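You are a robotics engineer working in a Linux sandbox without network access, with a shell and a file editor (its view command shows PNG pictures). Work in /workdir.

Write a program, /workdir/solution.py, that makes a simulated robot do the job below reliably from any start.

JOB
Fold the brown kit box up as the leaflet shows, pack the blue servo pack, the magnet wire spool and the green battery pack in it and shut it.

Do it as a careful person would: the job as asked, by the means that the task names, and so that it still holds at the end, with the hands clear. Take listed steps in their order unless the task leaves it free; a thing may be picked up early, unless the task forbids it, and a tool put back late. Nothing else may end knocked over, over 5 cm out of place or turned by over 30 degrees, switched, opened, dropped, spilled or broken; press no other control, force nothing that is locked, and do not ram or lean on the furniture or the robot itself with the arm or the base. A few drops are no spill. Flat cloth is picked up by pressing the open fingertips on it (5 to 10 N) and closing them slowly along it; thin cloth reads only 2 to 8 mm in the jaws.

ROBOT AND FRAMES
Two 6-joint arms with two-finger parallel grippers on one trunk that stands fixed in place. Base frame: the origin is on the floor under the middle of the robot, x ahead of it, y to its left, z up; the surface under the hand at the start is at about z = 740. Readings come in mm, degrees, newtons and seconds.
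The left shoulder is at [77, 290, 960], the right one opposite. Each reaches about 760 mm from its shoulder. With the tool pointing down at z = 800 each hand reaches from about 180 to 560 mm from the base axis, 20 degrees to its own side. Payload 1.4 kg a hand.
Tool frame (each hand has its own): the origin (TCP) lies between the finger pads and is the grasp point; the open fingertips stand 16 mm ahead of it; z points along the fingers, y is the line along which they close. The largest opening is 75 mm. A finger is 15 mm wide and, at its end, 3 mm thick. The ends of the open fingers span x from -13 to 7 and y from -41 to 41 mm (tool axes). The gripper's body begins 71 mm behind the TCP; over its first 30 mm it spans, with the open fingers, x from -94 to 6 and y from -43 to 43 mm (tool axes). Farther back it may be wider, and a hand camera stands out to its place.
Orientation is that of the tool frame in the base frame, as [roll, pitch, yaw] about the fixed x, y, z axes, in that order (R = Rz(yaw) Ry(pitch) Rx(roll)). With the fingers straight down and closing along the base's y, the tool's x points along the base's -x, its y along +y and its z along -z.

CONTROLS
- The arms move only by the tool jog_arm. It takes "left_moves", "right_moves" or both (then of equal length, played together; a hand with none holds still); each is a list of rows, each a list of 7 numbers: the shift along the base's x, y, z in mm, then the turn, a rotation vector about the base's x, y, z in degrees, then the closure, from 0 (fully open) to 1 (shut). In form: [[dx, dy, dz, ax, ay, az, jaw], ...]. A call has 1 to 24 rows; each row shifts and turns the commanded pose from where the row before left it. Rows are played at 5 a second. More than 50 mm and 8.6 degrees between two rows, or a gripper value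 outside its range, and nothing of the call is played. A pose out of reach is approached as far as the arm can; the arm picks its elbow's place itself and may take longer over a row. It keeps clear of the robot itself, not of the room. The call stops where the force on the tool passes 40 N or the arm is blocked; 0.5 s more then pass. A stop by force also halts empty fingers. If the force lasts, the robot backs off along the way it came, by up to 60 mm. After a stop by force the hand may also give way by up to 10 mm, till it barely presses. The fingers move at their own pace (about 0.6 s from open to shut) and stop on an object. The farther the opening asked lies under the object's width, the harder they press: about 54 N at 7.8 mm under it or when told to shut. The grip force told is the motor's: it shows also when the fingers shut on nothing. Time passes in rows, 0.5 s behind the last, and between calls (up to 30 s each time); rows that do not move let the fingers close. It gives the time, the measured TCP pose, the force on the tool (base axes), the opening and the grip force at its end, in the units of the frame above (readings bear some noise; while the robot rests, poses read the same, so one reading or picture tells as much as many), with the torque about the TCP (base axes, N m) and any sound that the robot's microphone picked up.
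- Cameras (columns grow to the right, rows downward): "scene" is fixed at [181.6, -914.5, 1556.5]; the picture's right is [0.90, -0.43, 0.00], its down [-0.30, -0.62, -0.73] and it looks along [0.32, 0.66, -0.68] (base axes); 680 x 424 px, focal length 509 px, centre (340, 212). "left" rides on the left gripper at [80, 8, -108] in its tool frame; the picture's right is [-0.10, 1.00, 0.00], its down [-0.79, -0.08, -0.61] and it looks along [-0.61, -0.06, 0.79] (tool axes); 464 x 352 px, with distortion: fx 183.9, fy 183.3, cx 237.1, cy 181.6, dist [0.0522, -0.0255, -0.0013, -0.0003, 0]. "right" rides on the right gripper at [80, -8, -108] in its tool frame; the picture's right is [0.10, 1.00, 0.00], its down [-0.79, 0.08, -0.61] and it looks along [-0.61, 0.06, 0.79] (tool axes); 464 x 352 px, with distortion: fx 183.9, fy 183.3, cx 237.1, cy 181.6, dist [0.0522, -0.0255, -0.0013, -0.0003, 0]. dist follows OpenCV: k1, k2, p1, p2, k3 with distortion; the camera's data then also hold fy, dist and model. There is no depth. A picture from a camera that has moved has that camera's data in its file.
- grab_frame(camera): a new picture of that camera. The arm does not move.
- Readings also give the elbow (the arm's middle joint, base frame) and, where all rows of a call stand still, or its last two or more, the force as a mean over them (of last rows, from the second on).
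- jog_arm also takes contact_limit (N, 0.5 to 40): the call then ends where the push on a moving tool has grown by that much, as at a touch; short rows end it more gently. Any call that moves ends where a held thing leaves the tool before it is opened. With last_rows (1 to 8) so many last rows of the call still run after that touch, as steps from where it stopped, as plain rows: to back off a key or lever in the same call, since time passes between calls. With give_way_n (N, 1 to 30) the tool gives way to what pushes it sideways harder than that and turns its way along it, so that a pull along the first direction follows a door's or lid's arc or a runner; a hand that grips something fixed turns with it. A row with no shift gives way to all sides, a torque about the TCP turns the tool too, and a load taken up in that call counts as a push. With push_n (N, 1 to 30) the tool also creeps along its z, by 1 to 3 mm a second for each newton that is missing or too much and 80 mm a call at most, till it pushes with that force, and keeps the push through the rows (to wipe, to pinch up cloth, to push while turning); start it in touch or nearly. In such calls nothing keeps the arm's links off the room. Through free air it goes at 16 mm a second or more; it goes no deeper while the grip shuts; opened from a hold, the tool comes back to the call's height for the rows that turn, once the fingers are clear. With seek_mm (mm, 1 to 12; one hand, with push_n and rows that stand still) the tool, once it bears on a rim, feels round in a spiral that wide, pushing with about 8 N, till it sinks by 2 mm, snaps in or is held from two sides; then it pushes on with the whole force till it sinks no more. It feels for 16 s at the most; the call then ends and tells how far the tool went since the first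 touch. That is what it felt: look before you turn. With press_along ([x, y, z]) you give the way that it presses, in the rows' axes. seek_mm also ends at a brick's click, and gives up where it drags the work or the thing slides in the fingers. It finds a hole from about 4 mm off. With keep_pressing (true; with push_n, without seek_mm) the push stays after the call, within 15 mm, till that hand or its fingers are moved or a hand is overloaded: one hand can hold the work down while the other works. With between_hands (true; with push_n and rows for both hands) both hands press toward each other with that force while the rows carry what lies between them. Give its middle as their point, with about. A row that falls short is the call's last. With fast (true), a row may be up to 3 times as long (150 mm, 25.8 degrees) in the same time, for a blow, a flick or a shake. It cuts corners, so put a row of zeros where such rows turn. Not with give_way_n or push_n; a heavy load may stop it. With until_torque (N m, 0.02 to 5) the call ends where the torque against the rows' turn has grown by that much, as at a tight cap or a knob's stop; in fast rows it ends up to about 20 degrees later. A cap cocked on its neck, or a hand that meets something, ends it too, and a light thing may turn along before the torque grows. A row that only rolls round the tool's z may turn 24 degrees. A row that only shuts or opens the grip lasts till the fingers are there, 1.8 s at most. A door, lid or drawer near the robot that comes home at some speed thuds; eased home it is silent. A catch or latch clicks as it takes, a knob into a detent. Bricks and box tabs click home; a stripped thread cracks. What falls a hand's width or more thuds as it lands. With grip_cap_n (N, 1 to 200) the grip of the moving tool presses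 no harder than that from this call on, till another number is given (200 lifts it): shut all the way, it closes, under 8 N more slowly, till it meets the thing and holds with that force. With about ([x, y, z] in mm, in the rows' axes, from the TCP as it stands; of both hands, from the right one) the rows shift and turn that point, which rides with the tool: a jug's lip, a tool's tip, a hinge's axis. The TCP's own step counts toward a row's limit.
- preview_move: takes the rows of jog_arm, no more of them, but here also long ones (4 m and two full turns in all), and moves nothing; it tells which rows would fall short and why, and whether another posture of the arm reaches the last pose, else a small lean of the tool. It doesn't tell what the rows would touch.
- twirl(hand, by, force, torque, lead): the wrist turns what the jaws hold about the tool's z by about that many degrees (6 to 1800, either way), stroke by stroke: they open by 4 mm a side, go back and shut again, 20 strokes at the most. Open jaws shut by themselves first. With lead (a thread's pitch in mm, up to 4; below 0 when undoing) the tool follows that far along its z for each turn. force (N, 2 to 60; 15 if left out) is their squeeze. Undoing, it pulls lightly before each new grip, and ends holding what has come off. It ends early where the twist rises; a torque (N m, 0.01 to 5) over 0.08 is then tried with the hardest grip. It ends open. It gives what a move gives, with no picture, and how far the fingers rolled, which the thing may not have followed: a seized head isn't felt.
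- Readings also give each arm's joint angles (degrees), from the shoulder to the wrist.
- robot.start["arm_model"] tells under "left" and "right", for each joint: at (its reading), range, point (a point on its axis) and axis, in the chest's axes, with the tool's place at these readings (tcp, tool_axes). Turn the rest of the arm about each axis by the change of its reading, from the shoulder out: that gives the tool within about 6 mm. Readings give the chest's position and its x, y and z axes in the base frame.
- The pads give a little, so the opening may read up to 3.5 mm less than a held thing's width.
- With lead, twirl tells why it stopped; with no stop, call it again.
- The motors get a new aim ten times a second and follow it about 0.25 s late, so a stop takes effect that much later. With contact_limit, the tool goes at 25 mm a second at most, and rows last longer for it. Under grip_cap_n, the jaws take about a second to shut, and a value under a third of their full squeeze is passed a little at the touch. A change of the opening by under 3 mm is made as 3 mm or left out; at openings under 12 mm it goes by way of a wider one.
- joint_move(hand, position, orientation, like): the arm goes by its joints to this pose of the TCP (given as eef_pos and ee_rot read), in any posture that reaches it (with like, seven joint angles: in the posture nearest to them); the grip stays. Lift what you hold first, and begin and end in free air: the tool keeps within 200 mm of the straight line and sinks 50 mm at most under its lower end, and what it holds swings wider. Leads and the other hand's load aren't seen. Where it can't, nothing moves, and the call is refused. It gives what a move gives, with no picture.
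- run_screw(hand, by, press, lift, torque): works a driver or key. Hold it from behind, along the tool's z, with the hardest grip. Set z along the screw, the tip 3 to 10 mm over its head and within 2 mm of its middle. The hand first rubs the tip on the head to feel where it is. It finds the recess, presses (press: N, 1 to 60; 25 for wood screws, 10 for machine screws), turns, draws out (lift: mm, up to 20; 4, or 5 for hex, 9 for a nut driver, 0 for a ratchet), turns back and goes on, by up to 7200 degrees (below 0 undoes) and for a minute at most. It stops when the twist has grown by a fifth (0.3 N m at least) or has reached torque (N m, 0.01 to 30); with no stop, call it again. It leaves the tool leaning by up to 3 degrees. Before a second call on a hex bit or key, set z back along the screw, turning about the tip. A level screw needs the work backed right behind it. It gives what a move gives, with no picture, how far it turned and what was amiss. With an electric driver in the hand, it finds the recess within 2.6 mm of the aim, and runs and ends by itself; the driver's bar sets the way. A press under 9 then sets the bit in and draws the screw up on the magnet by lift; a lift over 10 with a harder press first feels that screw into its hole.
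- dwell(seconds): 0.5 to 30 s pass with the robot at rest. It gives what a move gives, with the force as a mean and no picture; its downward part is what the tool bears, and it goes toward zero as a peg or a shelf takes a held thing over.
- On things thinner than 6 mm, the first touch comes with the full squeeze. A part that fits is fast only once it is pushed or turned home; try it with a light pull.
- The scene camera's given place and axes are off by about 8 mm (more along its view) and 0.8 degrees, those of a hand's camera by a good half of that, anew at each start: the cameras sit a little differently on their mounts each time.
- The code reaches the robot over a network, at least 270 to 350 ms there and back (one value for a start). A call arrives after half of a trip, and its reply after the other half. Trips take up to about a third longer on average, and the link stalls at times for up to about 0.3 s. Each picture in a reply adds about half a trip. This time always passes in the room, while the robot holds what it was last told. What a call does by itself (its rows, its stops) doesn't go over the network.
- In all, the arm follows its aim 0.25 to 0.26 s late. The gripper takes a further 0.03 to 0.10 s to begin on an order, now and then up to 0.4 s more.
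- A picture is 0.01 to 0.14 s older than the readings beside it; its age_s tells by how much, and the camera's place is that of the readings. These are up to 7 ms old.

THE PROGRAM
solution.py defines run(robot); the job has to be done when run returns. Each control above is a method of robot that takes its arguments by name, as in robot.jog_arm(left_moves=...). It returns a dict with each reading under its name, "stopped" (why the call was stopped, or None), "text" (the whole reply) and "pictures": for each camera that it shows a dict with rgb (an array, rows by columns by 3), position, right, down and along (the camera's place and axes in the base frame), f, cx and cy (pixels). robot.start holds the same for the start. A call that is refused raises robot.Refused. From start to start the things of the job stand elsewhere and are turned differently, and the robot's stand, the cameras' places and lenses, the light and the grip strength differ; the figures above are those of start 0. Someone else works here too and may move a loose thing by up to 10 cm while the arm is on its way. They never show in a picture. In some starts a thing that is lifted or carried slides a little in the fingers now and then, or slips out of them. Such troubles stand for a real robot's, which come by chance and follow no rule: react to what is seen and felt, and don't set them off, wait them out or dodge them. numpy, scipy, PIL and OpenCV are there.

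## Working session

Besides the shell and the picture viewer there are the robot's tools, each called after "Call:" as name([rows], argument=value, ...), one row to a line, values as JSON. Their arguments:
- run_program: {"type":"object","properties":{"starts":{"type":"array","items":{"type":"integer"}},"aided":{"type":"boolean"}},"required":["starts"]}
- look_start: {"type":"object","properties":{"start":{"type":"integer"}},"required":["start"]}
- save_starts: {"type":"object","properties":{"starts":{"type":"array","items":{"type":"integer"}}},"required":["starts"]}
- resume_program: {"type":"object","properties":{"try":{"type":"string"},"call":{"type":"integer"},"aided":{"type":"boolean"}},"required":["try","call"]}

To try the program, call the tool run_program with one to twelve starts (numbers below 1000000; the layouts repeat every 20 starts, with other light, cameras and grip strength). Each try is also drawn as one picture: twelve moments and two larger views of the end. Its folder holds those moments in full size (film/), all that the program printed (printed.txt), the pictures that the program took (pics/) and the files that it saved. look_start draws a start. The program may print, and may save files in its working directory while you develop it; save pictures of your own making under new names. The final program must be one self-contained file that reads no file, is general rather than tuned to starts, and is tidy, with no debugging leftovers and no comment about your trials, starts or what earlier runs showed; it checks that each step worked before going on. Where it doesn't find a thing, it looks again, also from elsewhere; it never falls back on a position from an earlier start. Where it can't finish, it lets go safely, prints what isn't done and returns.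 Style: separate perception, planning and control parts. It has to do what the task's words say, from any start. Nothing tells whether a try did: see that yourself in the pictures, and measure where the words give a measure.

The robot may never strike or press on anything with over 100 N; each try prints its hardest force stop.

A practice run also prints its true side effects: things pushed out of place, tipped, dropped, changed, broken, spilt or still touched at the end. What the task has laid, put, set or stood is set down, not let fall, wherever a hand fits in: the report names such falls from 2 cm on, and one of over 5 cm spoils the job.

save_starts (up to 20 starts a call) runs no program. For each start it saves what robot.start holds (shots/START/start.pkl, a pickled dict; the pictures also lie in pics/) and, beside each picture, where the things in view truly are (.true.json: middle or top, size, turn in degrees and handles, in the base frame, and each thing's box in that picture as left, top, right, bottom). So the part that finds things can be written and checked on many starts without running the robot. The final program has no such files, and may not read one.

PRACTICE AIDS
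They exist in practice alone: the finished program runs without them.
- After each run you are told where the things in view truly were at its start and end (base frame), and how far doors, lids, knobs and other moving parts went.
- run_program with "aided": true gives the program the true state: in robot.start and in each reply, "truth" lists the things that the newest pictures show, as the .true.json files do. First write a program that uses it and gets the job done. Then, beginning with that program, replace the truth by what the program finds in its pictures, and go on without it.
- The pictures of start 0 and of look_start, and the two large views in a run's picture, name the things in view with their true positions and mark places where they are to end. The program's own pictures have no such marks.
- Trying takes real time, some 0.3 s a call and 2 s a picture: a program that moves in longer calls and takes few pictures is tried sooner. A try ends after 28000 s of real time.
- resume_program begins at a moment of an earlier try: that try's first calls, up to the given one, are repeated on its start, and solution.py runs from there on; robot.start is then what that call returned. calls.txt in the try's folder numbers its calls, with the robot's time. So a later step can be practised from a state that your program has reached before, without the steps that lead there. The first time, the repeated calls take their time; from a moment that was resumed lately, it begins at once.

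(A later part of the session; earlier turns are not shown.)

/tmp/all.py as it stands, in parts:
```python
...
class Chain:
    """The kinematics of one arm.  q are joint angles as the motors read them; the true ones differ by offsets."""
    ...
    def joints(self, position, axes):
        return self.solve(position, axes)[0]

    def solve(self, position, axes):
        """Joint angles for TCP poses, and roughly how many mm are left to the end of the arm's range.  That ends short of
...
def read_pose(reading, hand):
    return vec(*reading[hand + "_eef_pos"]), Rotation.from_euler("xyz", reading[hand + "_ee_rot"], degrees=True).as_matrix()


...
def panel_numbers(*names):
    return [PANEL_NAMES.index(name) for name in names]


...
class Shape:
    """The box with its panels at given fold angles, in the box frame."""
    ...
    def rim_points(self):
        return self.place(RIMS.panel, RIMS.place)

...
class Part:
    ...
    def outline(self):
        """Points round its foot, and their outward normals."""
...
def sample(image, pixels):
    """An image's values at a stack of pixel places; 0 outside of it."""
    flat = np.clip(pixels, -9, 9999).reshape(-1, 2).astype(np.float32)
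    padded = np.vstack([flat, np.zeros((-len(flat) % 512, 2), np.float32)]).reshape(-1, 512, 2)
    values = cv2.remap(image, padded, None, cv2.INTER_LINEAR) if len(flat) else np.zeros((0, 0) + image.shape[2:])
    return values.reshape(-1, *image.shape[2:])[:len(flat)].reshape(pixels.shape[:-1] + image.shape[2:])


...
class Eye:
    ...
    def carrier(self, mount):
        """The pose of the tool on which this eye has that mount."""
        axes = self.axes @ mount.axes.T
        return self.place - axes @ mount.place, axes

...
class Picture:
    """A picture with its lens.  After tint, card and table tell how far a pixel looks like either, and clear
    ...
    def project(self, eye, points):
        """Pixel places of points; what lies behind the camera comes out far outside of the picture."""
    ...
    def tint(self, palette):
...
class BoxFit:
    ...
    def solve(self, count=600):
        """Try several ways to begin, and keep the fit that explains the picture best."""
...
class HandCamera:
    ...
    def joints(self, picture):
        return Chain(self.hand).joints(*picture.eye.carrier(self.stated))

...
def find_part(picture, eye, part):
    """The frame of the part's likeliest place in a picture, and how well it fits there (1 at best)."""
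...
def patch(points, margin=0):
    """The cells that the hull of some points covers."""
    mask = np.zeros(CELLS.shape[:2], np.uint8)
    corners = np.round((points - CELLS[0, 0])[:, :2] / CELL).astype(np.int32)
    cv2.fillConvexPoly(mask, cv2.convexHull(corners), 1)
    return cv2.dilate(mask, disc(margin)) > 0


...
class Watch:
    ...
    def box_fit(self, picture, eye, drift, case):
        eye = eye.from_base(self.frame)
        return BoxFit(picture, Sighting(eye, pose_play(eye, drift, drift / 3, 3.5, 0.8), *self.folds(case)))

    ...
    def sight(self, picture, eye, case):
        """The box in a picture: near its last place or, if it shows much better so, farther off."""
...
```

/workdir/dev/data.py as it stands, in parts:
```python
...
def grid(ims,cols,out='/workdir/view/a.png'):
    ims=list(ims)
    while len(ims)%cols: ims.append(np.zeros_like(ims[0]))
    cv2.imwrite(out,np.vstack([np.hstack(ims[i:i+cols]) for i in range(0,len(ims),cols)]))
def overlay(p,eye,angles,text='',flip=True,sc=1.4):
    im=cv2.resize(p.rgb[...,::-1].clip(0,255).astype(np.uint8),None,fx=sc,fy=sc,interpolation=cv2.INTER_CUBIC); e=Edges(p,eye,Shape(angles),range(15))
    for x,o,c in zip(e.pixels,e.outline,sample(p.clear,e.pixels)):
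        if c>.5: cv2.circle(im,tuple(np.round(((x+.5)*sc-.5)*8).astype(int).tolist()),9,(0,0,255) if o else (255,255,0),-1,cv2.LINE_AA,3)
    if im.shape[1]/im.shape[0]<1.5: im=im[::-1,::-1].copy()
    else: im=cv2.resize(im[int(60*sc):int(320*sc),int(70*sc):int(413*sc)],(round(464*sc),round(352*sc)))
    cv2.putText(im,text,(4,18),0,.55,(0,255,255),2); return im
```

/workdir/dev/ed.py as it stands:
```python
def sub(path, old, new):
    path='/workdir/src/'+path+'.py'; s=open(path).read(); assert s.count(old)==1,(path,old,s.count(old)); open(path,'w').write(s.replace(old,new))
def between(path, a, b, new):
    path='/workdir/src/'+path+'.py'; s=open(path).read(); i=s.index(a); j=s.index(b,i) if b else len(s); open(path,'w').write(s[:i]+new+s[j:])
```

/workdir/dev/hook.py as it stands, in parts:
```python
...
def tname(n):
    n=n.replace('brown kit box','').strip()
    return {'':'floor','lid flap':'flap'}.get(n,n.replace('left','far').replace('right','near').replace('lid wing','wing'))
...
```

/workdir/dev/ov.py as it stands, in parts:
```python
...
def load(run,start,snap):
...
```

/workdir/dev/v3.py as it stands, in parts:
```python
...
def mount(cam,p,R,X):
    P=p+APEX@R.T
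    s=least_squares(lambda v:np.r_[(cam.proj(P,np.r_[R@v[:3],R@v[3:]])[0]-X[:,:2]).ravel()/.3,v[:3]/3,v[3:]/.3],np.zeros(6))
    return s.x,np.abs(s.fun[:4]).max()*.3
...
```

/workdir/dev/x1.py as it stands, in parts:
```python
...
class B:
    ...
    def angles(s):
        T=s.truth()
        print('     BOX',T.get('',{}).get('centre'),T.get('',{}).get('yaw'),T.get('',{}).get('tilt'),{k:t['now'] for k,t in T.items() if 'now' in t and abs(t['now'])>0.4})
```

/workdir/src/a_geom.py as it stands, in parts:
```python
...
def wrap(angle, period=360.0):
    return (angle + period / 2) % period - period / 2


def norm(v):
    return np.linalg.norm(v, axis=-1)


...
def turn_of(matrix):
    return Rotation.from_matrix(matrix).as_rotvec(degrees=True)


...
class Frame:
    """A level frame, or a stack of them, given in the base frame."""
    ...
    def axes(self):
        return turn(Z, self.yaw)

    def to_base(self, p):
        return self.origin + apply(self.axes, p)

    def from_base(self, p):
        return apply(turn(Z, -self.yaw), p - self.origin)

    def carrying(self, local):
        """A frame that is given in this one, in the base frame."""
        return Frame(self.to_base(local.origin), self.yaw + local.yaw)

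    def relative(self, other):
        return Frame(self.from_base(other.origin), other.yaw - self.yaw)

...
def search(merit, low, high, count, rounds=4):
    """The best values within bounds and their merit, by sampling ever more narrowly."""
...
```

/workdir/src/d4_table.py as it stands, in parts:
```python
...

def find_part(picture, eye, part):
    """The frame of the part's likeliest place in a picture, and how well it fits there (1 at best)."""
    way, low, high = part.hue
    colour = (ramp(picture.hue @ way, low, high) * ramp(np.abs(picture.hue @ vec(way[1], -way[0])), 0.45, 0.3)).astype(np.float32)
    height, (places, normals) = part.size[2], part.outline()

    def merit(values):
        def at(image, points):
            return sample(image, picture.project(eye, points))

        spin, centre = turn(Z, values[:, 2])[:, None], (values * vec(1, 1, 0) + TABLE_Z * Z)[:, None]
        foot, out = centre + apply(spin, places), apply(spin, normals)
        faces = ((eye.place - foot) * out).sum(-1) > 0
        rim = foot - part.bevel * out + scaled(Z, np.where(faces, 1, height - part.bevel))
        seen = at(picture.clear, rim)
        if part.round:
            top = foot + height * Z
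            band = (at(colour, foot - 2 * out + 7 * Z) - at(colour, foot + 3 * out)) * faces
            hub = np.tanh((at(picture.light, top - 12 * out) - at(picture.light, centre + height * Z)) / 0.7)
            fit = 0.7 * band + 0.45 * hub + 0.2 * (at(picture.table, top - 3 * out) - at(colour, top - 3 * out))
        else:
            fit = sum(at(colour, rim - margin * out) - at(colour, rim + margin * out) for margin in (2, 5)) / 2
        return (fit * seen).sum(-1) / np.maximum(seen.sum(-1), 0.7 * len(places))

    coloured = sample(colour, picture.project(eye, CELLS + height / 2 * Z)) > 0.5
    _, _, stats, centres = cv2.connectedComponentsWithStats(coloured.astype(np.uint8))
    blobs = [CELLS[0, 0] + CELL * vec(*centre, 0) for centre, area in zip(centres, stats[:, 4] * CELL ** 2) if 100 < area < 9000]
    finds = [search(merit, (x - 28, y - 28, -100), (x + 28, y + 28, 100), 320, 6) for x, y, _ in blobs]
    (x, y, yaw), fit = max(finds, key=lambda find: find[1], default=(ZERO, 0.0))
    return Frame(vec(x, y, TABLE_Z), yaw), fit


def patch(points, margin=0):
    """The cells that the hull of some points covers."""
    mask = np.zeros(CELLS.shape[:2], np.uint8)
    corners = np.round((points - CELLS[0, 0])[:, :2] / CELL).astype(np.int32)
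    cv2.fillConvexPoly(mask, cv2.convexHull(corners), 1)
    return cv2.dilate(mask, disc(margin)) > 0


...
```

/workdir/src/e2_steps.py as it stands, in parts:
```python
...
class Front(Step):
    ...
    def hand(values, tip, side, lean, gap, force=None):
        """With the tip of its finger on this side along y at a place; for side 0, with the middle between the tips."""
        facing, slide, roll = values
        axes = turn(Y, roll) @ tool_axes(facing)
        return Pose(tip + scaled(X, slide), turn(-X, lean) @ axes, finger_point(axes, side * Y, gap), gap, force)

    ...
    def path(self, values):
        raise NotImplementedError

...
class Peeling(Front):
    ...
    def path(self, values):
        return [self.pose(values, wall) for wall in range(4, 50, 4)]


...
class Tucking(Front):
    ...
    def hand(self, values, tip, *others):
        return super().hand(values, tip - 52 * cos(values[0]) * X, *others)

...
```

```bash
cd /workdir; sed -n '40,200p' src/a_geom.py; cat src/d3_calib.py; cat dev/data.py; grep -h "in T\|- T" runs/083_*/out.txt | grep -v "gree.*blue\|gree.*magn" | cut -c1-100
```

```text
def wrap(angle, period=360.0):
    return (angle + period / 2) % period - period / 2


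def norm(v):
    return np.linalg.norm(v, axis=-1)


def heading(v):
    return np.degrees(np.arctan2(v[..., 1], v[..., 0]))


def turn(axis, angle=1.0):
    """Rotation matrices for the rotation vectors axis * angle."""
    w = np.asarray(axis, float) * np.asarray(angle, float)[..., None]
    return Rotation.from_rotvec(w.reshape(-1, 3), degrees=True).as_matrix().reshape(w.shape + (3,))


def turn_of(matrix):
    return Rotation.from_matrix(matrix).as_rotvec(degrees=True)


def apply(matrix, v):
    return np.einsum("...ij,...j->...i", matrix, v)


def scaled(v, share):
    return np.asarray(share)[..., None] * v


def ramp(value, low, high):
    return np.clip((value - low) / (high - low), 0, 1)


def tool_axes(yaw, tilt=ZERO):
    """Fingers down and turned by yaw, then the hand's top leant along the level vector tilt by its length."""
    return turn(np.cross(Z, tilt)) @ turn(Z, yaw) @ DOWN


@dataclass
class Frame:
    """A level frame, or a stack of them, given in the base frame."""
    origin: np.ndarray
    yaw: float

    @property
    def axes(self):
        return turn(Z, self.yaw)

    def to_base(self, p):
        return self.origin + apply(self.axes, p)

    def from_base(self, p):
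        return apply(turn(Z, -self.yaw), p - self.origin)

    def carrying(self, local):
        """A frame that is given in this one, in the base frame."""
        return Frame(self.to_base(local.origin), self.yaw + local.yaw)

    def relative(self, other):
        return Frame(self.from_base(other.origin), other.yaw - self.yaw)

    def toward(self, other, share):
        return Frame(self.origin + scaled(other.origin - self.origin, share), self.yaw + share * wrap(other.yaw - self.yaw))

    def apart(self, other):
        """About how far the box's panels lie from where they would be in the other frame."""
        return norm((other.origin - self.origin)[..., :2]) + 2 * abs(wrap(other.yaw - self.yaw))


BASE = Frame(vec(0, 0, TABLE_Z), 0.0)


def search(merit, low, high, count, rounds=4):
    """The best values within bounds and their merit, by sampling ever more narrowly."""
    random = np.random.default_rng(0)
    values = random.uniform(low, high, (2 * count, len(low)))
    for _ in range(rounds):
        merits = merit(values)
        best = values[np.argsort(-merits)[:count // 8]]
        near = best[random.integers(len(best) // 2, size=count)] + random.normal(size=(count, len(low))) * 0.7 * best.std(0)
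        values = np.vstack([best, np.clip(near, low, high)])
    return best[0], merits.max()


# =====================================================================================================
# Perception: where the hands and their cameras truly are
# =====================================================================================================

APEXES = vec((5, -39, 16), (5, 39, 16))    # the points of the open fingers, in the tool frame


class HandCamera:
    """A hand's camera: its mount as the robot states it, and mount and arm as they were measured."""

    def __init__(self, hand, start):
        position, axes = read_pose(start, hand)
        eye = Picture(start["pictures"][hand]).eye
        self.hand, self.chain = hand, Chain(hand)
        self.stated = self.mount = Eye(axes.T @ (eye.place - position), axes.T @ eye.axes)

    def joints(self, picture):
        return Chain(self.hand).joints(*picture.eye.carrier(self.stated))

    def tool(self, picture):
        return self.chain.tcp(self.joints(picture))

    def eye(self, picture):
        return self.mount.on(*self.tool(picture))

    def adjust(self, values):
        self.chain.offsets, self.mount = values[:6], self.stated.moved(values[6:], self.stated.place)

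    def find_apexes(self, pictures):
        """The open fingers' points in the picture: the fingers are what stays dark in all pictures."""
        bright = np.max([picture.rgb.mean(-1) for picture in pictures], 0)
        found = []
        for pixel in pictures[0].project(self.stated, APEXES):
            steps = np.stack(np.meshgrid(np.arange(-22, 22, 0.25), np.arange(-20, 30, 0.25)), -1)
            patch = sample(bright, pixel + steps)
            dark = patch < (np.percentile(patch[-60:], 15) + np.percentile(patch[:40], 30)) / 2
            count, labels = cv2.connectedComponents(dark.astype(np.uint8))
            finger = np.bincount(labels[-8:].ravel(), minlength=count + 1)[1:].argmax() + 1
            found.append(pixel + steps[labels == finger][:120].mean(0) - vec(0, 1.2))
        return np.array(found)


def calibrate(frame, views):
    """Fit the joint offsets and camera mounts to sightings of the resting blank.  views maps each camera to
    its pictures and their sightings.  Gives the blank's frame and how badly the sightings disagree."""
    apexes = {camera: camera.find_apexes([picture for picture, _ in seen]) for camera, seen in views.items()}
    usual = np.r_[60, 60, 20, np.tile([2.5] * 6 + [4] * 3 + [0.4] * 3, len(views))]
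    goods = [(camera, camera.joints(picture), sighting) for camera, seen in views.items() for picture, sighting in seen if sighting.good]
    plays = [np.c_[0.6 * sighting.play, pose_play(sighting.eye, 0, 0, 1.5, 0.4)] for _, _, sighting in goods]
    scales = [np.linalg.inv(np.linalg.cholesky(play @ play.T)) for play in plays]

    def adjust(values):
        for camera, own in zip(views, values[3:].reshape(-1, 12)):
            camera.adjust(own)
        return Frame(frame.origin + vec(*values[:2], 0), frame.yaw + values[2])

    def misfits(values):
        box = adjust(values * usual)
        eyes = [camera.mount.on(*camera.chain.tcp(q)).from_base(box) for camera, q, _ in goods]
        twists = [scale @ sighting.eye.twist_to(eye) for eye, scale, (_, _, sighting) in zip(eyes, scales, goods)]
        tips = [(seen[0][0].project(camera.mount, APEXES) - apexes[camera]).ravel() / 0.5 for camera, seen in views.items()]
        return np.concatenate(twists + tips + [values])

    fit = least_squares(misfits, 0 * usual, loss="soft_l1", f_scale=2)
    return adjust(fit.x * usual), np.sqrt(np.mean(fit.fun ** 2))
"""pictures of earlier runs with the truth"""
import glob,pickle,sys,time,os
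exec(''.join(open(f).read() for f in sorted(glob.glob('/workdir/src/*.py'))))
np.set_printoptions(precision=1,suppress=True,linewidth=220)
def tname(n):
    n=n.replace('brown kit box','').strip()
    return {'':'floor','lid flap':'flap'}.get(n,n.replace('left','far').replace('right','near').replace('lid wing','wing'))
def pics(run):
    """yields dict(cam,data,state,frame,angles,fresh,T,i)"""
    log=pickle.load(open(glob.glob('/workdir/runs/'+run+'*/log.pkl')[0] if '_' not in run else '/workdir/runs/'+run+'/log.pkl','rb'))
    T={}; st=None; out=[]
    for i,(k,d,r) in enumerate(log):
        seen={tname(t['name']):t for t in r.get('truth',[])}; T.update(seen)
        if 'left_eef_pos' in r: st=r
        for cam,data in (r.get('pictures') or {}).items():
            if st is None or 'floor' not in T: continue
            b=T['floor']; out.append(dict(cam=cam,data=data,state=st,frame=Frame(vec(*b['centre'][:2],740),wrap(b['yaw']+180)),
                angles=vec(*[T.get(n,{}).get('now',np.nan) if n!='floor' else 0 for n in PANEL_NAMES]),fresh=np.array([n in seen for n in PANEL_NAMES]),T=dict(T),i=i,run=run))
    return out
def grid(ims,cols,out='/workdir/view/a.png'):
    ims=list(ims)
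    while len(ims)%cols: ims.append(np.zeros_like(ims[0]))
    cv2.imwrite(out,np.vstack([np.hstack(ims[i:i+cols]) for i in range(0,len(ims),cols)]))
def overlay(p,eye,angles,text='',flip=True,sc=1.4):
    im=cv2.resize(p.rgb[...,::-1].clip(0,255).astype(np.uint8),None,fx=sc,fy=sc,interpolation=cv2.INTER_CUBIC); e=Edges(p,eye,Shape(angles),range(15))
    for x,o,c in zip(e.pixels,e.outline,sample(p.clear,e.pixels)):
        if c>.5: cv2.circle(im,tuple(np.round(((x+.5)*sc-.5)*8).astype(int).tolist()),9,(0,0,255) if o else (255,255,0),-1,cv2.LINE_AA,3)
    if im.shape[1]/im.shape[0]<1.5: im=im[::-1,::-1].copy()
    else: im=cv2.resize(im[int(60*sc):int(320*sc),int(70*sc):int(413*sc)],(round(464*sc),round(352*sc)))
    cv2.putText(im,text,(4,18),0,.55,(0,255,255),2); return im
394/942  parts l blue (-32,-27,-0)in T(-34,-29,-1)
404/964  parts l magn (41,-2,2)in T(31,2,97)
415/990  parts r gree (-32,26,1)in T(-26,26,2)
515/1177  parts l blue (-31,-27,-2)in T(-33,-28,-4)
526/1202  parts r magn (41,-2,-6)in T(35,-3,10)
536/1227  parts r gree (-32,25,-2)in T(-35,30,-2)
404/997  parts l blue (-31,-27,-2)in T(-34,-29,178)
414/1019  parts l magn - T(26,-10,50)z765
427/1050  parts r gree (-32,26,1)in T(-31,24,180)
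542/1372  parts l blue (-31,-27,-2)in T(-30,-33,-2)
504/1173  parts l blue (-30,-28,-1)in T(-36,-29,177)
514/1195  parts l magn (41,-3,16)in T(25,-10,66)
363/896  parts l blue (-31,-29,3)in T(-32,-28,184)
374/922  parts r magn (41,-2,7)in T(30,-4,100)
384/943  parts r gree (-31,26,-1)in T(-39,29,180)
422/1006  parts l blue - T(-34,-30,175)
432/1030  parts l magn (41,-2,7)in T(30,-3,157)
461/1094  parts l gree (-33,25,-1)in T(-34,28,-1)
351/835  parts l blue - T(-43,-5,-182)
364/864  parts r magn (41,-2,22)in T(32,-5,-92)
442/1088  parts l blue (-30,-30,184)in T(-22,-32,-179)
452/1111  parts l magn - T(31,-0,146)z766
463/1140  parts r gree (-33,26,-5)in T(-33,26,-186)
```

```bash
cd /workdir; cat > /tmp/a.py <<'EOF'
import sys; sys.path.insert(0,'/workdir/dev')
from ov import *
w,out=load(83,'3',5); h,data,f,a=out[347]; p=Picture(data).tint(w.palettes[h]); eye=w.cameras[h].eye(p)
print(w.frame,w.drift,w.angles.round(0),w.doubts.round(0),a.round(0),f,sep='\n')
ims=[]
for dr,n in((w.drift+2,600+int(40*w.drift)),(55,5000),(15,2000)):
    s=w.box_fit(p,eye,dr,{}).solve(n); ims.append(overlay(p,s.eye,s.angles,'%.0f m%.2f/%.0f e%.0f'%(dr,s.match,s.support,s.evidence),sc=1.1))
grid(ims,3)
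EOF
python /tmp/a.py; awk '/snapshot 4/,/snapshot 5/' runs/083_start3/out.txt | cut -c1-160
```

```text
Frame(origin=array([299.8, -38.8, 740. ]), yaw=np.float64(5.286434071874275))
0.5885929700069259
[ 0. 90. 86. 93. 32.  4. 63. 90. 90. 82. 98. 90. 90. 85. 96.]
[0. 0. 0. 0. 2. 2. 3. 0. 0. 2. 2. 0. 0. 2. 2.]
[ 0. 90. 80. 99. 35. -0. 59. 89. 90. 84. 97. 90. 90. 86. 96.]
Frame(origin=array([307., -48., 740.]), yaw=3.0)
307/720 == snapshot 4
307/720 station (415,51,-18) -> (320,60,21) -12>20 2s
310/732  see l m0.93/92 (415,52,-18) z+2 T(423,36,-21) 
310/732 TOW  l ['front wall', (90.0), 180] -0 0 room 24
314/744  see l m0.78/91 (319,65,21) z+3 T(332,52,18) 
316/748  see l m0.95/125 (319,65,21) z+1 T(332,52,18) 
316/748 PRESS_DOWN  l 20 -2 2 6 10 7 room 6
319/753  see r m1.00/100 (325,66,21) z-1 T(333,52,18) 
319/753 LIFT_LID  r 0 -5 -10 room 24
325/769  see r m0.96/110 (325,64,21) z-0 T(333,53,18) bw 18/19(2) flap 59/60(2)
327/774  see r m0.97/89 (325,66,20) z+2 T(333,53,18) 
327/774 RAISE_LID  r 0 4 -9 room 24
331/786  see r m0.99/106 (326,64,20) z+2 T(333,53,18) bw 33/36(2)
331/786 station (326,64,20) -> (295,-38,5) 6>24 2s
336/800  see l m0.92/86 (320,66,21) z+1 T(334,53,18) 
336/800 TOW  l ['front wall', (90.0), 180] -0 0 room 24
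340/812  see l m0.79/105 (300,-39,5) z+5 T(307,-48,3) 
340/812 == snapshot 5
```

View /workdir/view/a.png

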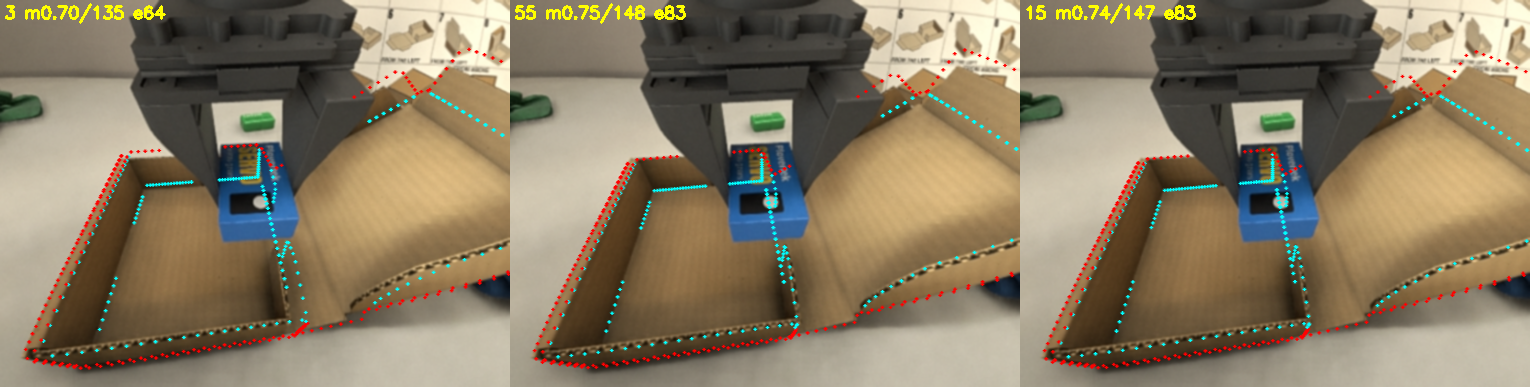

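```bash
cd /workdir; cat > /tmp/a.py <<'EOF'
import sys; sys.path.insert(0,'/workdir/dev')
from ov import *
w,out=load(83,'3',5)
log=pickle.load(open('runs/083_start3/log.pkl','rb'))
for i in range(342,353):
    k,kw,r=log[i]
    if k=='grab_frame':
        h,data,f,a=out[i]; p=Picture(data).tint(w.palettes[h]); c=w.cameras[h]
        print(i,'pic',data.get('age_s'),'tcp',p.eye.carrier(c.stated)[0],'q',c.joints(p),[k for k in r if k not in('pictures','truth')])
        s=w.box_fit(p,c.eye(p),30,{}).solve(4000); print('   m%.2f'%s.match,'eye in true frame',s.eye.to_base(f).place,'believed',c.eye(p).place,turn_of(s.eye.to_base(f).axes@c.eye(p).axes.T))
    else: print(i,k,len(kw.get('left_moves') or []),r['time_s'],r['left_eef_pos'],r['left_ee_rot'],r['left_joint angles'],r['left_contact_force'],r['left_gripper_width'],r['stopped'])
print(log[346][1]['left_moves'][-8:]); print(log[346][2]['text'][:1500])
EOF
python /tmp/a.py
```

```text
342 pic 0.106 tcp [522.2 115.8 826.8] q [-21.3  62.6  43.6  65.5   1.2  -0.3] ['stopped', 'text', 'taken']
   m0.92 eye in true frame [436.2 178.4 926.2] believed [431.  187.7 926.1] [-0.   0.2 -2.5]
343 jog_arm 7 819.6 [531.5, 103.4, 759.7] [-178.8, 7.3, 158.6] [22.2, 73.8, 0.0, 36.8, 62.1, 88.9, 0.8] [7.3, -2.7, 5.2] 67.9 None
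344 jog_arm 7 822.4 [533.2, 104.2, 759.4] [-179.2, 7.7, 158.9] [22.2, 73.5, 0.0, 37.3, 61.4, 89.3, 1.0] [-3.8, 1.9, 1.9] 43.8 None
345 jog_arm 2 823.7 [544.4, 100.1, 798.1] [-179.0, 10.8, 158.9] [22.1, 71.1, 0.0, 33.4, 64.7, 89.2, 1.0] [-8.4, 3.8, -1.4] 43.8 None
346 jog_arm 14 827.4 [263.3, -104.2, 827.9] [-175.8, 5.4, -178.2] [59.4, 44.7, 0.0, 76.8, 52.2, 92.7, 60.9] [3.7, -6.3, -2.4] 43.8 None
347 pic 0.124 tcp [ 263.6 -104.9  828.3] q [-59.5  44.7  76.7  52.1  -2.8 -61.1] ['stopped', 'text', 'taken']
   m0.74 eye in true frame [ 203.2 -101.2  931.7] believed [184.2 -66.7 925.3] [ 0.3 -2.3 -2.9]
348 jog_arm 4 829.9 [245.1, -79.6, 829.1] [-175.6, 5.7, -176.3] [59.9, 37.6, 0.0, 88.8, 47.1, 93.1, 63.2] [2.3, -4.1, -0.3] 43.8 None
349 jog_arm 11 832.2 [245.2, -82.8, 772.1] [-175.1, 5.7, -176.1] [60.0, 43.6, 0.0, 92.8, 36.6, 93.0, 63.5] [0.1, 0.7, 0.3] 43.4 None
350 jog_arm 11 835.2 [250.6, -87.9, 859.2] [-173.6, 6.5, -175.7] [59.8, 35.4, 0.0, 85.3, 50.7, 93.1, 63.5] [-0.8, 0.6, -1.6] 53.5 None
351 pic 0.106 tcp [250.2 -87.8 859.4] q [-59.8  35.3  85.4  50.6  -3.1 -63.5] ['stopped', 'text', 'taken']
   m0.91 eye in true frame [175.4 -54.8 947.2] believed [167.4 -49.9 952.6] [ 1.4  0.7 -2.7]
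352 joint_move 0 837.4 [250.0, -86.8, 859.7] [-173.9, 6.4, -175.8] [59.8, 35.4, 0.0, 85.1, 51.2, 93.0, 63.4] [-0.1, 0.8, -1.0] 53.5 None
[[-22.925400030363562, -19.849185159652503, 4.581233732263286, -0.7280508258299746, -0.1545564916779418, 2.0265190691915764, 1.0], [-26.05610125916826, -16.454667760870315, -2.4345108760550147, -0.3395063963172667, 0.3203866543367542, 2.0536387048614526, 1.0], [-27.543215746656756, -14.564647892870454, -0.975917226631509, -0.34241016364969173, 0.3152199228944355, 2.109404722759521, 1.0], [-28.45832764668728, -12.318375636411872, 0.6047278380591479, -0.34325730378707203, 0.3055750272260014, 2.1371259906523274, 1.0], [-25.90988680209466, -9.389654070241832, -12.37262957498308, -0.3110723087036078, 0.26630335948578004, 1.9417521277575895, 1.0], [-28.82671391925396, -7.52921513983236, -1.880201165497283, -0.34287676767230374, 0.2807134182950147, 2.12993220000233, 1.0], [0.0, 0.0, 0.0, 0.0, 0.0, 0.0, 1.0], [0.0, 0.0, 0.0, 0.0, 0.0, 0.0, 1.0]]
time_s: 827.4
left_eef_pos: [263.3, -104.2, 827.9]
left_ee_rot: [-175.8, 5.4, -178.2]
left_contact_force: [3.7, -6.3, -2.4]
left_mean force: [3.46, -5.29, -1.33]
left_ft_torque: [0.05, 0.07, -0.01]
left_gripper_width: 43.8
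left_finger_force: 43.5
left_joint angles: [59.4, 44.7, 0.0, 76.8, 52.2, 92.7, 60.9]
left_elbow: [165.0, 122.9, 1148.0]
right_eef_pos: [280.0, -352.8, 926.1]
right_ee_rot: [179.5, -1.0, 178.9]
right_contact_force: [2.0, -1.0, 0.5]
right_mean force: [1.74, -0.16, 0.47]
right_ft_torque: [0.04, 0.02, 0.07]
right_gripper_width: 74.5
right_finger_force: 0.0
right_joint angles: [-11.7, 1.9, 0.0, 115.2, 64.0, 89.7, -10.6]
right_elbow: [88.0, -305.9, 1224.0]
left joints allow a turn about the tool's z of: [190.0, -50.0]
chest position: [-0.1, 0.3, 960.1]
chest axes: [[1.0, 0.0, 0.0], [0.0, 1.0, 0.0], [0.0, 0.0, 1.0]]
```

```bash
cd /workdir; cat > /tmp/a.py <<'EOF'
import sys; sys.path.insert(0,'/workdir/dev')
from ov import *
w,out=load(83,'3',5)
log=pickle.load(open('runs/083_start3/log.pkl','rb'))
for i in range(339,353):
    k,kw,r=log[i]
    print(i,k,[(tname(t['name'])[:8],t['centre'],t.get('yaw'),t.get('box')) for t in r.get('truth',[]) if tname(t['name']) in('floor','blue servo pack','green battery pack')])
d=log[347][2]['pictures']['left']; print({k:v for k,v in d.items() if k!='rgb'}); print(log[347][2]['text'][:600])
h,data,f,a=out[347]; p=Picture(data).tint(w.palettes[h]); c=w.cameras[h]; s=w.box_fit(p,c.eye(p),30,{}).solve(4000)
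g=vec(545,-137,751)[None]
print('green by fit',p.project(s.eye.to_base(f),g),'by belief',p.project(c.eye(p),g))
EOF
python /tmp/a.py; ls runs/083_start3/ | head -30
```

```text
339 jog_arm [('floor', [307.0, -48.0, 741.0], -177.0, None), ('blue ser', [526.0, 123.0, 752.0], 157.0, None), ('green ba', [545.0, -137.0, 751.0], -77.0, None)]
340 grab_frame [('floor', [307.0, -48.0, 741.0], -177.0, None), ('blue ser', [526.0, 123.0, 752.0], 157.0, None), ('green ba', [545.0, -137.0, 751.0], -77.0, None)]
341 jog_arm [('floor', [307.0, -48.0, 741.0], -177.0, None), ('blue ser', [526.0, 123.0, 752.0], 157.0, None), ('green ba', [545.0, -137.0, 751.0], -77.0, None)]
342 grab_frame [('floor', [307.0, -48.0, 741.0], -177.0, None), ('blue ser', [526.0, 123.0, 752.0], 157.0, None), ('green ba', [545.0, -137.0, 751.0], -77.0, None)]
343 jog_arm [('floor', [307.0, -48.0, 741.0], -177.0, None), ('blue ser', [526.0, 123.0, 752.0], 157.0, None), ('green ba', [545.0, -137.0, 751.0], -77.0, None)]
344 jog_arm [('floor', [307.0, -48.0, 741.0], -177.0, None), ('blue ser', [526.0, 122.0, 752.0], 158.0, None), ('green ba', [545.0, -137.0, 751.0], -77.0, None)]
345 jog_arm [('floor', [307.0, -48.0, 741.0], -177.0, None), ('blue ser', [532.0, 119.0, 785.0], 158.0, None), ('green ba', [545.0, -137.0, 751.0], -77.0, None)]
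346 jog_arm [('floor', [307.0, -48.0, 741.0], -177.0, None), ('blue ser', [298.0, -108.0, 841.0], -180.0, None), ('green ba', [545.0, -137.0, 751.0], -77.0, None)]
347 grab_frame [('floor', [307.0, -48.0, 741.0], -177.0, None), ('blue ser', [294.0, -102.0, 834.0], -179.0, None), ('green ba', [545.0, -137.0, 751.0], -77.0, None)]
348 jog_arm [('floor', [307.0, -48.0, 741.0], -177.0, None), ('blue ser', [261.0, -51.0, 814.0], -178.0, None), ('green ba', [545.0, -137.0, 751.0], -77.0, None)]
349 jog_arm [('floor', [307.0, -48.0, 741.0], -177.0, None), ('blue ser', [263.0, -53.0, 758.0], -178.0, None), ('green ba', [545.0, -137.0, 751.0], -77.0, None)]
350 jog_arm [('floor', [307.0, -48.0, 741.0], -177.0, None), ('blue ser', [264.0, -55.0, 755.0], -179.0, None), ('green ba', [545.0, -137.0, 751.0], -77.0, None)]
351 grab_frame [('floor', [307.0, -48.0, 741.0], -177.0, None), ('blue ser', [264.0, -55.0, 755.0], -179.0, None), ('green ba', [545.0, -137.0, 751.0], -77.0, None)]
352 joint_move [('floor', [307.0, -48.0, 741.0], -177.0, None), ('blue ser', [264.0, -55.0, 755.0], -179.0, None), ('green ba', [545.0, -137.0, 751.0], -77.0, None)]
{'position': array([173.3, -92.8, 927.5]), 'right': array([ 0.1,  1. , -0.1]), 'down': array([ 0.7, -0. ,  0.7]), 'along': array([ 0.7, -0.1, -0.7]), 'f': 183.9, 'cx': 237.1, 'cy': 181.6, 'fy': 183.3, 'dist': array([ 0.1, -0. , -0. , -0. ,  0. ]), 'model': 'radial', 'age_s': 0.124}
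taken
green by fit [[227.9 244.4]] by belief [[202.6 261.1]]
calls.txt
film
film.png
log.pkl
out.txt
pics
printed.txt
snap_0.pkl
snap_1.pkl
snap_2.pkl
snap_3.pkl
snap_4.pkl
snap_5.pkl
snap_6.pkl
snap_7.pkl
snap_8.pkl
snap_9.pkl
solution.py
```

```bash
cd /workdir; cat > /tmp/out.py <<'EOF'
import glob,re,sys,numpy as np
n=0
for d in sorted(glob.glob('/workdir/runs/%03d_start*'%int(sys.argv[1]))):
    L=open(d+'/out.txt').read().splitlines(); R={'l':[],'r':[]}
    for j,l in enumerate(L):
        m=re.search(r'see (.) m(\S+) \((-?\d+),(-?\d+),(-?\d+)\) z(\S+) T\((-?\d+),(-?\d+),(-?\d+)\)',l)
        if m: v=list(map(float,m.groups()[2:])); R[m.group(1)].append((v[0]-v[4],v[1]-v[5],v[2]-v[6],v[3],l,L[j-1][:40],L[j+1][:50]))
    for h,r in R.items():
        a=np.array([x[:4] for x in r]); med=np.median(a,0); e=np.hypot(*(a-med)[:,:2].T); n+=len(r)
        print(d[-8:],h,len(r),med,'p90 %.0f'%np.percentile(e,90))
        for x,k in zip(r,e):
            if k>14: print('      %.0f'%k,x[4][:90],'|',x[6])
print(n)
EOF
python /tmp/out.py 83
```

```text
3_start0 l 34 [ 1. -2.  0.  1.] p90 3
3_start0 r 63 [ 3. -1.  0.  1.] p90 5
3_start1 l 47 [-6. -3.  0.  2.] p90 4
3_start1 r 70 [-3.5 -1.   0.   1. ] p90 5
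_start10 l 80 [-10.   2.   1.   2.] p90 5
_start10 r 44 [-8.  4.  1.  1.] p90 3
_start13 l 72 [7. 0. 0. 1.] p90 5
_start13 r 60 [9.  0.5 0.  1. ] p90 7
_start15 l 53 [2. 5. 1. 2.] p90 6
_start15 r 43 [1. 6. 1. 2.] p90 4
_start16 l 73 [-1.  4.  1.  1.] p90 4
_start16 r 50 [-2.  5.  0.  1.] p90 5
_start17 l 73 [-5.  4.  1.  2.] p90 6
_start17 r 50 [-5.  4.  1.  2.] p90 5
_start18 l 31 [-8. -8. -1.  1.] p90 3
_start18 r 62 [-10.  -7.  -1.   3.] p90 4
_start19 l 56 [-2.  2.  0.  2.] p90 4
_start19 r 53 [-3.  4. -1.  1.] p90 5
3_start3 l 23 [-13.  13.   3.   2.] p90 7
      25 347/827  see l m0.75/148 (277,-17,6) z-3 T(307,-48,3)  | 348/830 SET_DOWN  l [0, 0] 3 1 1 1 3 0 room 10
3_start3 r 69 [-7. 15.  3.  1.] p90 6
3_start6 l 64 [-1.  6.  2.  3.] p90 4
3_start6 r 42 [0. 9. 1. 1.] p90 5
3_start9 l 77 [-4.  0.  0.  0.] p90 5
3_start9 r 55 [-4. -1.  0.  1.] p90 6
1344
```

```bash
cd /workdir; cat > /tmp/e2.py <<'EOF'
exec(open('/workdir/dev/ed.py').read())
between('d4_table','def find_part(','    way, low, high = part.hue','''def find_part(picture, eye, part, near=None, clear=1.0):
    """The frame of the part's likeliest place in a picture, or near a frame, and how well it fits there (1 at best).
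    clear tells which pixels have nothing in front of the part."""
''')
sub('d4_table','''    height, (places, normals) = part.size[2], part.outline()
''','''    height, (places, normals), clear = part.size[2], part.outline(), picture.clear * clear
    level = (near or BASE).origin[2] * Z
''')
sub('d4_table','(values * vec(1, 1, 0) + TABLE_Z * Z)[:, None]','(values * vec(1, 1, 0) + level)[:, None]')
sub('d4_table','seen = at(picture.clear, rim)','seen = at(clear, rim)')
between('d4_table','    coloured = sample(colour','def patch(','''    if near:
        starts = [np.r_[near.origin[:2], near.yaw]]
    else:
        coloured = sample(colour, picture.project(eye, CELLS + height / 2 * Z)) > 0.5
        _, _, stats, centres = cv2.connectedComponentsWithStats(coloured.astype(np.uint8))
        starts = [CELLS[0, 0] * vec(1, 1, 0) + CELL * vec(*centre, 0) for centre, area in zip(centres, stats[:, 4] * CELL ** 2) if 100 < area < 9000]
    span = vec(28, 28, 30 if near else 100)
    (x, y, yaw), fit = max((search(merit, start - span, start + span, 320, 6) for start in starts), key=lambda find: find[1], default=(ZERO, 0.0))
    return Frame(vec(x, y, 0) + level, yaw), fit


def clear_of_box(picture, eye, angles):
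    """The pixels in which no panel stands between a camera (in the box frame) and the inside of the box."""
    shape, clear = Shape(angles), np.ones(picture.light.shape, np.float32)
    pixels = picture.project(eye, shape.rim_points()).astype(np.int32)
    for number in panel_numbers("front wall", "far side", "near side", "far back ear", "near back ear"):
        if (eye.place - shape.origins[number]) @ shape.axes[number, :, 2] < 0:
            cv2.fillConvexPoly(clear, cv2.convexHull(pixels[RIMS.panel == number]), 0)
    return cv2.erode(clear, np.ones((7, 7)))


''')
EOF
python /tmp/e2.py; cat > /tmp/a.py <<'EOF'
import sys; sys.path.insert(0,'/workdir/dev')
from ov import *
ims=[]
for s in (0,1,3,6,15,16,18,19,13):
    d=glob.glob('runs/083_start%d'%s)[0]
    if not os.path.exists(d+'/snap_5.pkl'): continue
    w,out=load(83,str(s),5); log=pickle.load(open(d+'/log.pkl','rb')); L=open(d+'/out.txt').read().splitlines()
    def T(i,name):
        for k,kw,r in log[i::-1]:
            for t in r.get('truth',[]):
                if t['name']==name: return Frame(vec(*t['centre']),t.get('yaw',0))
    for j,l in enumerate(L):
        if 'PICK_UP' not in l: continue
        part=[p for p in PARTS if p.name in l][0]; i0=int(l.split('/')[0]); hand='left' if ' l [' in l else 'right'; cam=w.cameras[hand]
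        sd=[x for x in L[j+1:j+9] if 'SET_DOWN' in x or 'PICK_UP' in x]
        if not sd or 'SET' not in sd[0]: print(s,part.name[:4],'no set'); continue
        i1=int(sd[0].split('/')[0]); grips=[i for i in range(i0,i1) if log[i][0]=='jog_arm' and log[i][1].get('grip_cap_n')==45]; g=grips[0]
        pic=[i for i in out if g<i<=i1]
        if not pic: continue
        tool=cam.chain.tcp(Chain(hand).joints(*read_pose(log[g][2],hand))); eye=cam.mount.on(*tool); tip=tool[0]+tool[1]@FINGERTIP
        m=re.search(part.name[:4]+r' \((-?\d+),(-?\d+),(-?\d+)\)',L[j-1]); src=Frame(vec(float(m.group(1)),float(m.group(2)),740),float(m.group(3))) if m else None
        if src is None: continue
        p=Picture(out[pic[-1]][1]).tint(w.palettes[hand]); got,fit=find_part(p,eye,part,src)
        ahead=-tool[1][:,0]*vec(1,1,0); ahead/=norm(ahead); side=np.cross(Z,ahead); e=got.origin-src.origin
        after=[i for i in out if i>i1][0]; h,data,f,a=out[after]; p=Picture(data).tint(w.palettes[h]); w.frame=f; w.angles=a; w.doubts=np.where(np.abs(a)>3,2.,0); w.drift=12
        sg=w.sight(p,w.cameras[h].eye(p),{}); tr=f.relative(T(after,part.name)); 
        vals=sd[0].split('] ')[1].split(); plan=part.berth.origin+vec(float(vals[3]),float(vals[4]),0)
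        hv=cam.chain.tcp(Chain(hand).joints(*read_pose(log[i1+1][2],hand))); ah=-(f.axes.T@hv[1])[:,0]*vec(1,1,0); ah/=norm(ah); err=tr.origin-plan
        got2,fit2=find_part(p,sg.eye.to_base(BASE),part,BASE.carrying(part.berth),clear_of_box(p,sg.eye,sg.angles))
        print(s,part.name[:4],'lean',vals[0],'tipz %.0f'%(tip[2]-740),'inhand %.0f %.0f yaw %.0f fit %.2f'%(e@ahead,e@side,wrap(got.yaw-src.yaw,180),fit),'| landed %.0f %.0f'%(err@ah,err@np.cross(Z,ah)),'z%.0f'%tr.origin[2],'| m%.2f seen-true'%sg.match,(got2.origin-tr.origin)[:2].round(0),'yaw %.0f'%wrap(got2.yaw-tr.yaw,180),'fit %.2f'%fit2,after)
EOF
python /tmp/a.py
```

```text
0 blue lean -5 tipz 5 inhand -1 -1 yaw 5 fit 0.74 | landed -2 -2 z15 | m0.94 seen-true [4. 0.] yaw -0 fit 0.66 394
0 magn lean 26 tipz 4 inhand -1 1 yaw 6 fit 0.80 | landed -10 4 z14 | m0.75 seen-true [ 1. -0.] yaw 90 fit 0.79 404
0 gree lean 4 tipz 4 inhand 2 2 yaw -2 fit 0.67 | landed 6 -0 z14 | m0.96 seen-true [ 2. -0.] yaw -0 fit 0.80 415
1 blue no set
1 blue no set
1 blue lean 18 tipz 12 inhand -1 -1 yaw -3 fit 0.68 | landed -2 -1 z15 | m0.88 seen-true [ 0. -1.] yaw 2 fit 0.77 515
1 magn lean 27 tipz 3 inhand 4 1 yaw -6 fit 0.85 | landed -6 -2 z14 | m0.83 seen-true [-0.  1.] yaw -9 fit 0.86 526
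1 gree lean 2 tipz 6 inhand 1 0 yaw 6 fit 0.88 | landed -4 5 z14 | m0.96 seen-true [ 2. -1.] yaw -1 fit 0.84 536
3 blue lean 3 tipz 3 inhand -0 4 yaw 5 fit 0.45 | landed -12 23 z15 | m0.92 seen-true [ 1. -0.] yaw 1 fit 0.70 351
3 magn lean 27 tipz 3 inhand -0 -3 yaw -5 fit 0.89 | landed -9 1 z14 | m0.82 seen-true [1. 0.] yaw 80 fit 0.86 364
3 gree lean 1 tipz 2 inhand -2 -1 yaw 2 fit 0.92 | landed 258 -148 z11 | m0.90 seen-true [-256.  122.] yaw 53 fit 0.00 377
3 gree lean 1 tipz 0 inhand -2 -6 yaw 3 fit 0.94 | landed 260 -137 z11 | m0.94 seen-true [-251.  127.] yaw 52 fit 0.00 393
3 gree lean 3 tipz 0 inhand 1 3 yaw 1 fit 0.90 | landed 251 -149 z11 | m0.68 seen-true [-245.  115.] yaw 82 fit 0.00 409
3 gree lean 1 tipz 0 inhand -2 0 yaw 1 fit 0.95 | landed 247 -154 z11 | m0.94 seen-true [-244.  135.] yaw 54 fit 0.00 426
6 blue lean 33 tipz 10 inhand -2 2 yaw -3 fit 0.46 | landed -8 3 z15 | m0.41 seen-true [-1. -0.] yaw -0 fit 0.86 442
6 magn lean 37 tipz 6 inhand -0 -3 yaw 16 fit 0.77 | landed -7 2 z26 | m0.85 seen-true [-2. -2.] yaw 4 fit 0.37 452
6 gree lean -4 tipz 6 inhand -2 0 yaw -5 fit 0.86 | landed -0 0 z14 | m0.93 seen-true [ 1. -1.] yaw 0 fit 0.93 463
15 blue lean 9 tipz 2 inhand -2 1 yaw 2 fit 0.46 | landed -3 -3 z15 | m0.97 seen-true [-0. -1.] yaw 3 fit 0.66 404
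15 magn lean 44 tipz 8 inhand 2 -3 yaw 19 fit 0.60 | landed -15 -4 z25 | m0.82 seen-true [  6. -16.] yaw -68 fit 0.33 414
15 gree lean 22 tipz 2 inhand 3 -1 yaw -7 fit 0.65 | landed 1 -2 z14 | m0.92 seen-true [-0. -2.] yaw 1 fit 0.96 427
16 blue lean 2 tipz 8 inhand 3 1 yaw -3 fit 0.63 | landed 1 -6 z15 | m0.93 seen-true [ 3. -1.] yaw 0 fit 0.70 542
18 blue lean -4 tipz 9 inhand -4 -0 yaw -1 fit 0.64 | landed -1 1 z15 | m0.98 seen-true [2. 0.] yaw -2 fit 0.74 363
18 magn lean 25 tipz 6 inhand -3 5 yaw -27 fit 0.81 | landed -11 -1 z14 | m0.80 seen-true [ 2. -1.] yaw 87 fit 0.86 374
18 gree lean 10 tipz 4 inhand -2 4 yaw -1 fit 0.85 | landed -8 3 z14 | m0.97 seen-true [ 3. -1.] yaw -0 fit 0.81 384
19 blue lean -11 tipz 7 inhand 0 -2 yaw -0 fit 0.66 | landed -4 -2 z15 | m0.98 seen-true [ 1. -0.] yaw -2 fit 0.60 422
19 magn lean 27 tipz 4 inhand 2 -1 yaw -2 fit 0.80 | landed -11 0 z14 | m0.80 seen-true [ 2. -0.] yaw 9 fit 0.83 432
19 gree no set
19 gree lean 3 tipz 2 inhand 1 0 yaw -0 fit 0.89 | landed -1 3 z14 | m0.92 seen-true [4. 0.] yaw 0 fit 0.82 461
```

```bash
cd /workdir; cat > /tmp/b.py <<'EOF'
import sys; sys.path.insert(0,'/workdir/dev')
from ov import *
for s in (0,1,3,6,15,18,19):
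    d=glob.glob('runs/083_start%d'%s)[0]
    w,out=load(83,str(s),5); log=pickle.load(open(d+'/log.pkl','rb')); L=open(d+'/out.txt').read().splitlines()
    def T(i,name):
        for k,kw,r in log[i::-1]:
            for t in r.get('truth',[]):
                if t['name']==name: return Frame(vec(*t['centre']),t.get('yaw',0))
    for j,l in enumerate(L):
        if 'PICK_UP' not in l: continue
        part=[p for p in PARTS if p.name in l][0]; hand='left' if ' l [' in l else 'right'; cam=w.cameras[hand]
        sd=[x for x in L[j+1:j+9] if 'SET_DOWN' in x or 'PICK_UP' in x]
        if not sd or 'SET' not in sd[0] or (s==3 and 'gree' in l): continue
        i1=int(sd[0].split('/')[0]); b=T(i1,'brown kit box'); f=Frame(b.origin*vec(1,1,0)+740*Z,b.yaw+180); vals=sd[0].split('] ')[1].split(); plan=part.berth.origin+vec(float(vals[3]),float(vals[4]),0)
        m=[re.search(r'\((-?\d+),(-?\d+),(-?\d+)\) z([-+]\d+)',x) for x in L[j:L.index(sd[0])] if ' see ' in x and 'NONE' not in x]
        if not m: continue
        x,y,yaw,z=map(float,m[-1].groups()); sf=Frame(vec(x,y,740+z),yaw); o=[]
        for i in range(i1-1,i1+3):
            if log[i][0]!='jog_arm': continue
            p,a=cam.chain.tcp(Chain(hand).joints(*read_pose(log[i][2],hand))); o.append('T%s tip%s'%((f.relative(T(i,part.name)).origin-plan*vec(1,1,0)).round(0),(sf.from_base(p+a@FINGERTIP)-plan*vec(1,1,0)).round(0)))
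        print(s,part.name[:4],hand[0],sd[0].split(' ',4)[4][:14],' | '.join(o).replace('. ',' ').replace('.]',']'))
EOF
python /tmp/b.py
```

```text
0 blue l [0, 0] -5 5 3  T[-3 -0 72] tip[-6  1 65] | T[-2 -3 17] tip[-5 -2  8] | T[-2 -2 15] tip[-5 -1 85]
0 magn l [0, 0] 26 1 -1 T[-10   3  74] tip[-4  3 64] | T[-10   3  15] tip[-3  3  4] | T[-10   3  14] tip[ 4 -5 94]
0 gree r [0, 0] 4 2 -1  T[ 2 -8 73] tip[-5 -9 66] | T[ 6 -0 19] tip[-2 -0 11] | T[ 6 -0 14] tip[ 0  3 95]
1 blue l [0, 0] 18 3 2  T[-0  7 74] tip[ 2  7 72] | T[-2 -1 16] tip[-2 -2 13] | T[-2 -1 15] tip[-0 -2 88]
1 magn r [0, 0] 27 1 36 T[-12  -6  72] tip[-9 -7 62] | T[-6 -1 15] tip[-4 -1  3] | T[-6 -1 14] tip[ 2  2 87]
1 gree r [0, 0] 2 -1 4  T[-3  3 74] tip[-5  2 71] | T[-4  3 14] tip[-6  2 10] | T[-4  5 14] tip[-6  0 87]
3 blue l [0, 0] 3 1 1 1 T[-16  26  74] tip[-3  2 73] | T[-14  24  18] tip[-3 -1 17] | T[-13  22  15] tip[  3  -8 102]
3 magn r [0, 0] 27 0 52 T[-1  3 84] tip[ 3  2 76] | T[-9 -3 15] tip[-5 -4  5] | T[-9 -3 14] tip[ 1  1 88]
6 blue l [0, 180] 33 -0 T[ 36  43 111] tip[ 32  40 103] | T[ 8 -3 15] tip[-2 -1 10] | T[ 8 -3 15] tip[-2 -0 84]
6 magn l [0, 0] 37 0 -7 T[-17   0  76] tip[-6  2 66] | T[-7 -3 26] tip[ 5 -1 11] | T[-8  1 26] tip[ 5  1 86]
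6 gree r [0, 0] -4 -5 - T[-1 -6 67] tip[-5 -7 61] | T[-0  0 15] tip[-5  1  7] | T[-0  0 14] tip[-4  2 86]
15 blue l [0, 0] 9 0 1 - T[-9 -2 77] tip[-9  0 67] | T[-3 -3 16] tip[-2 -2  5] | T[-3 -3 15] tip[ 2 -3 87]
15 magn l [0, 0] 44 0 -2 T[-23  -6  70] tip[-4 -1 59] | T[-14  -9  26] tip[ 9 -5 12] | T[-14  -7  25] tip[ 7 -1 91]
15 gree r [0, 0] 22 1 1  T[ 4 -9 76] tip[ -0 -10  66] | T[ 1 -2 14] tip[-4 -2  3] | T[ 1 -2 14] tip[-0  1 86]
18 blue l [0, 0] -4 3 -2 T[-5 -3 75] tip[-7 -2 72] | T[-1  0 16] tip[-4 -0 13] | T[-1  1 15] tip[-6  2 81]
18 magn r [0, 0] 25 1 95 T[-9 -4 70] tip[-1 -4 59] | T[-10  -3  15] tip[-3 -2  2] | T[-10  -2  14] tip[ 5  1 84]
18 gree r [0, 0] 10 1 -1 T[-9  3 74] tip[-7  1 64] | T[-9  4 14] tip[-6  2  4] | T[-9  4 14] tip[-1  5 90]
19 blue l [180, 0] -11 - T[-7  4 67] tip[-9  3 62] | T[-5 -1 17] tip[-6 -2  9] | T[-5 -1 15] tip[-6 -3 87]
19 magn l [0, 0] 27 0 -1 T[-16   1  75] tip[-10   2  65] | T[-10  -2  15] tip[-4  1  3] | T[-10  -2  14] tip[ 4 -3 90]
19 gree l [0, 0] 3 0 -1  T[ 0  2 79] tip[-1  2 69] | T[-1  3 15] tip[-4  3  3] | T[-1  3 14] tip[-1 -0 89]
```

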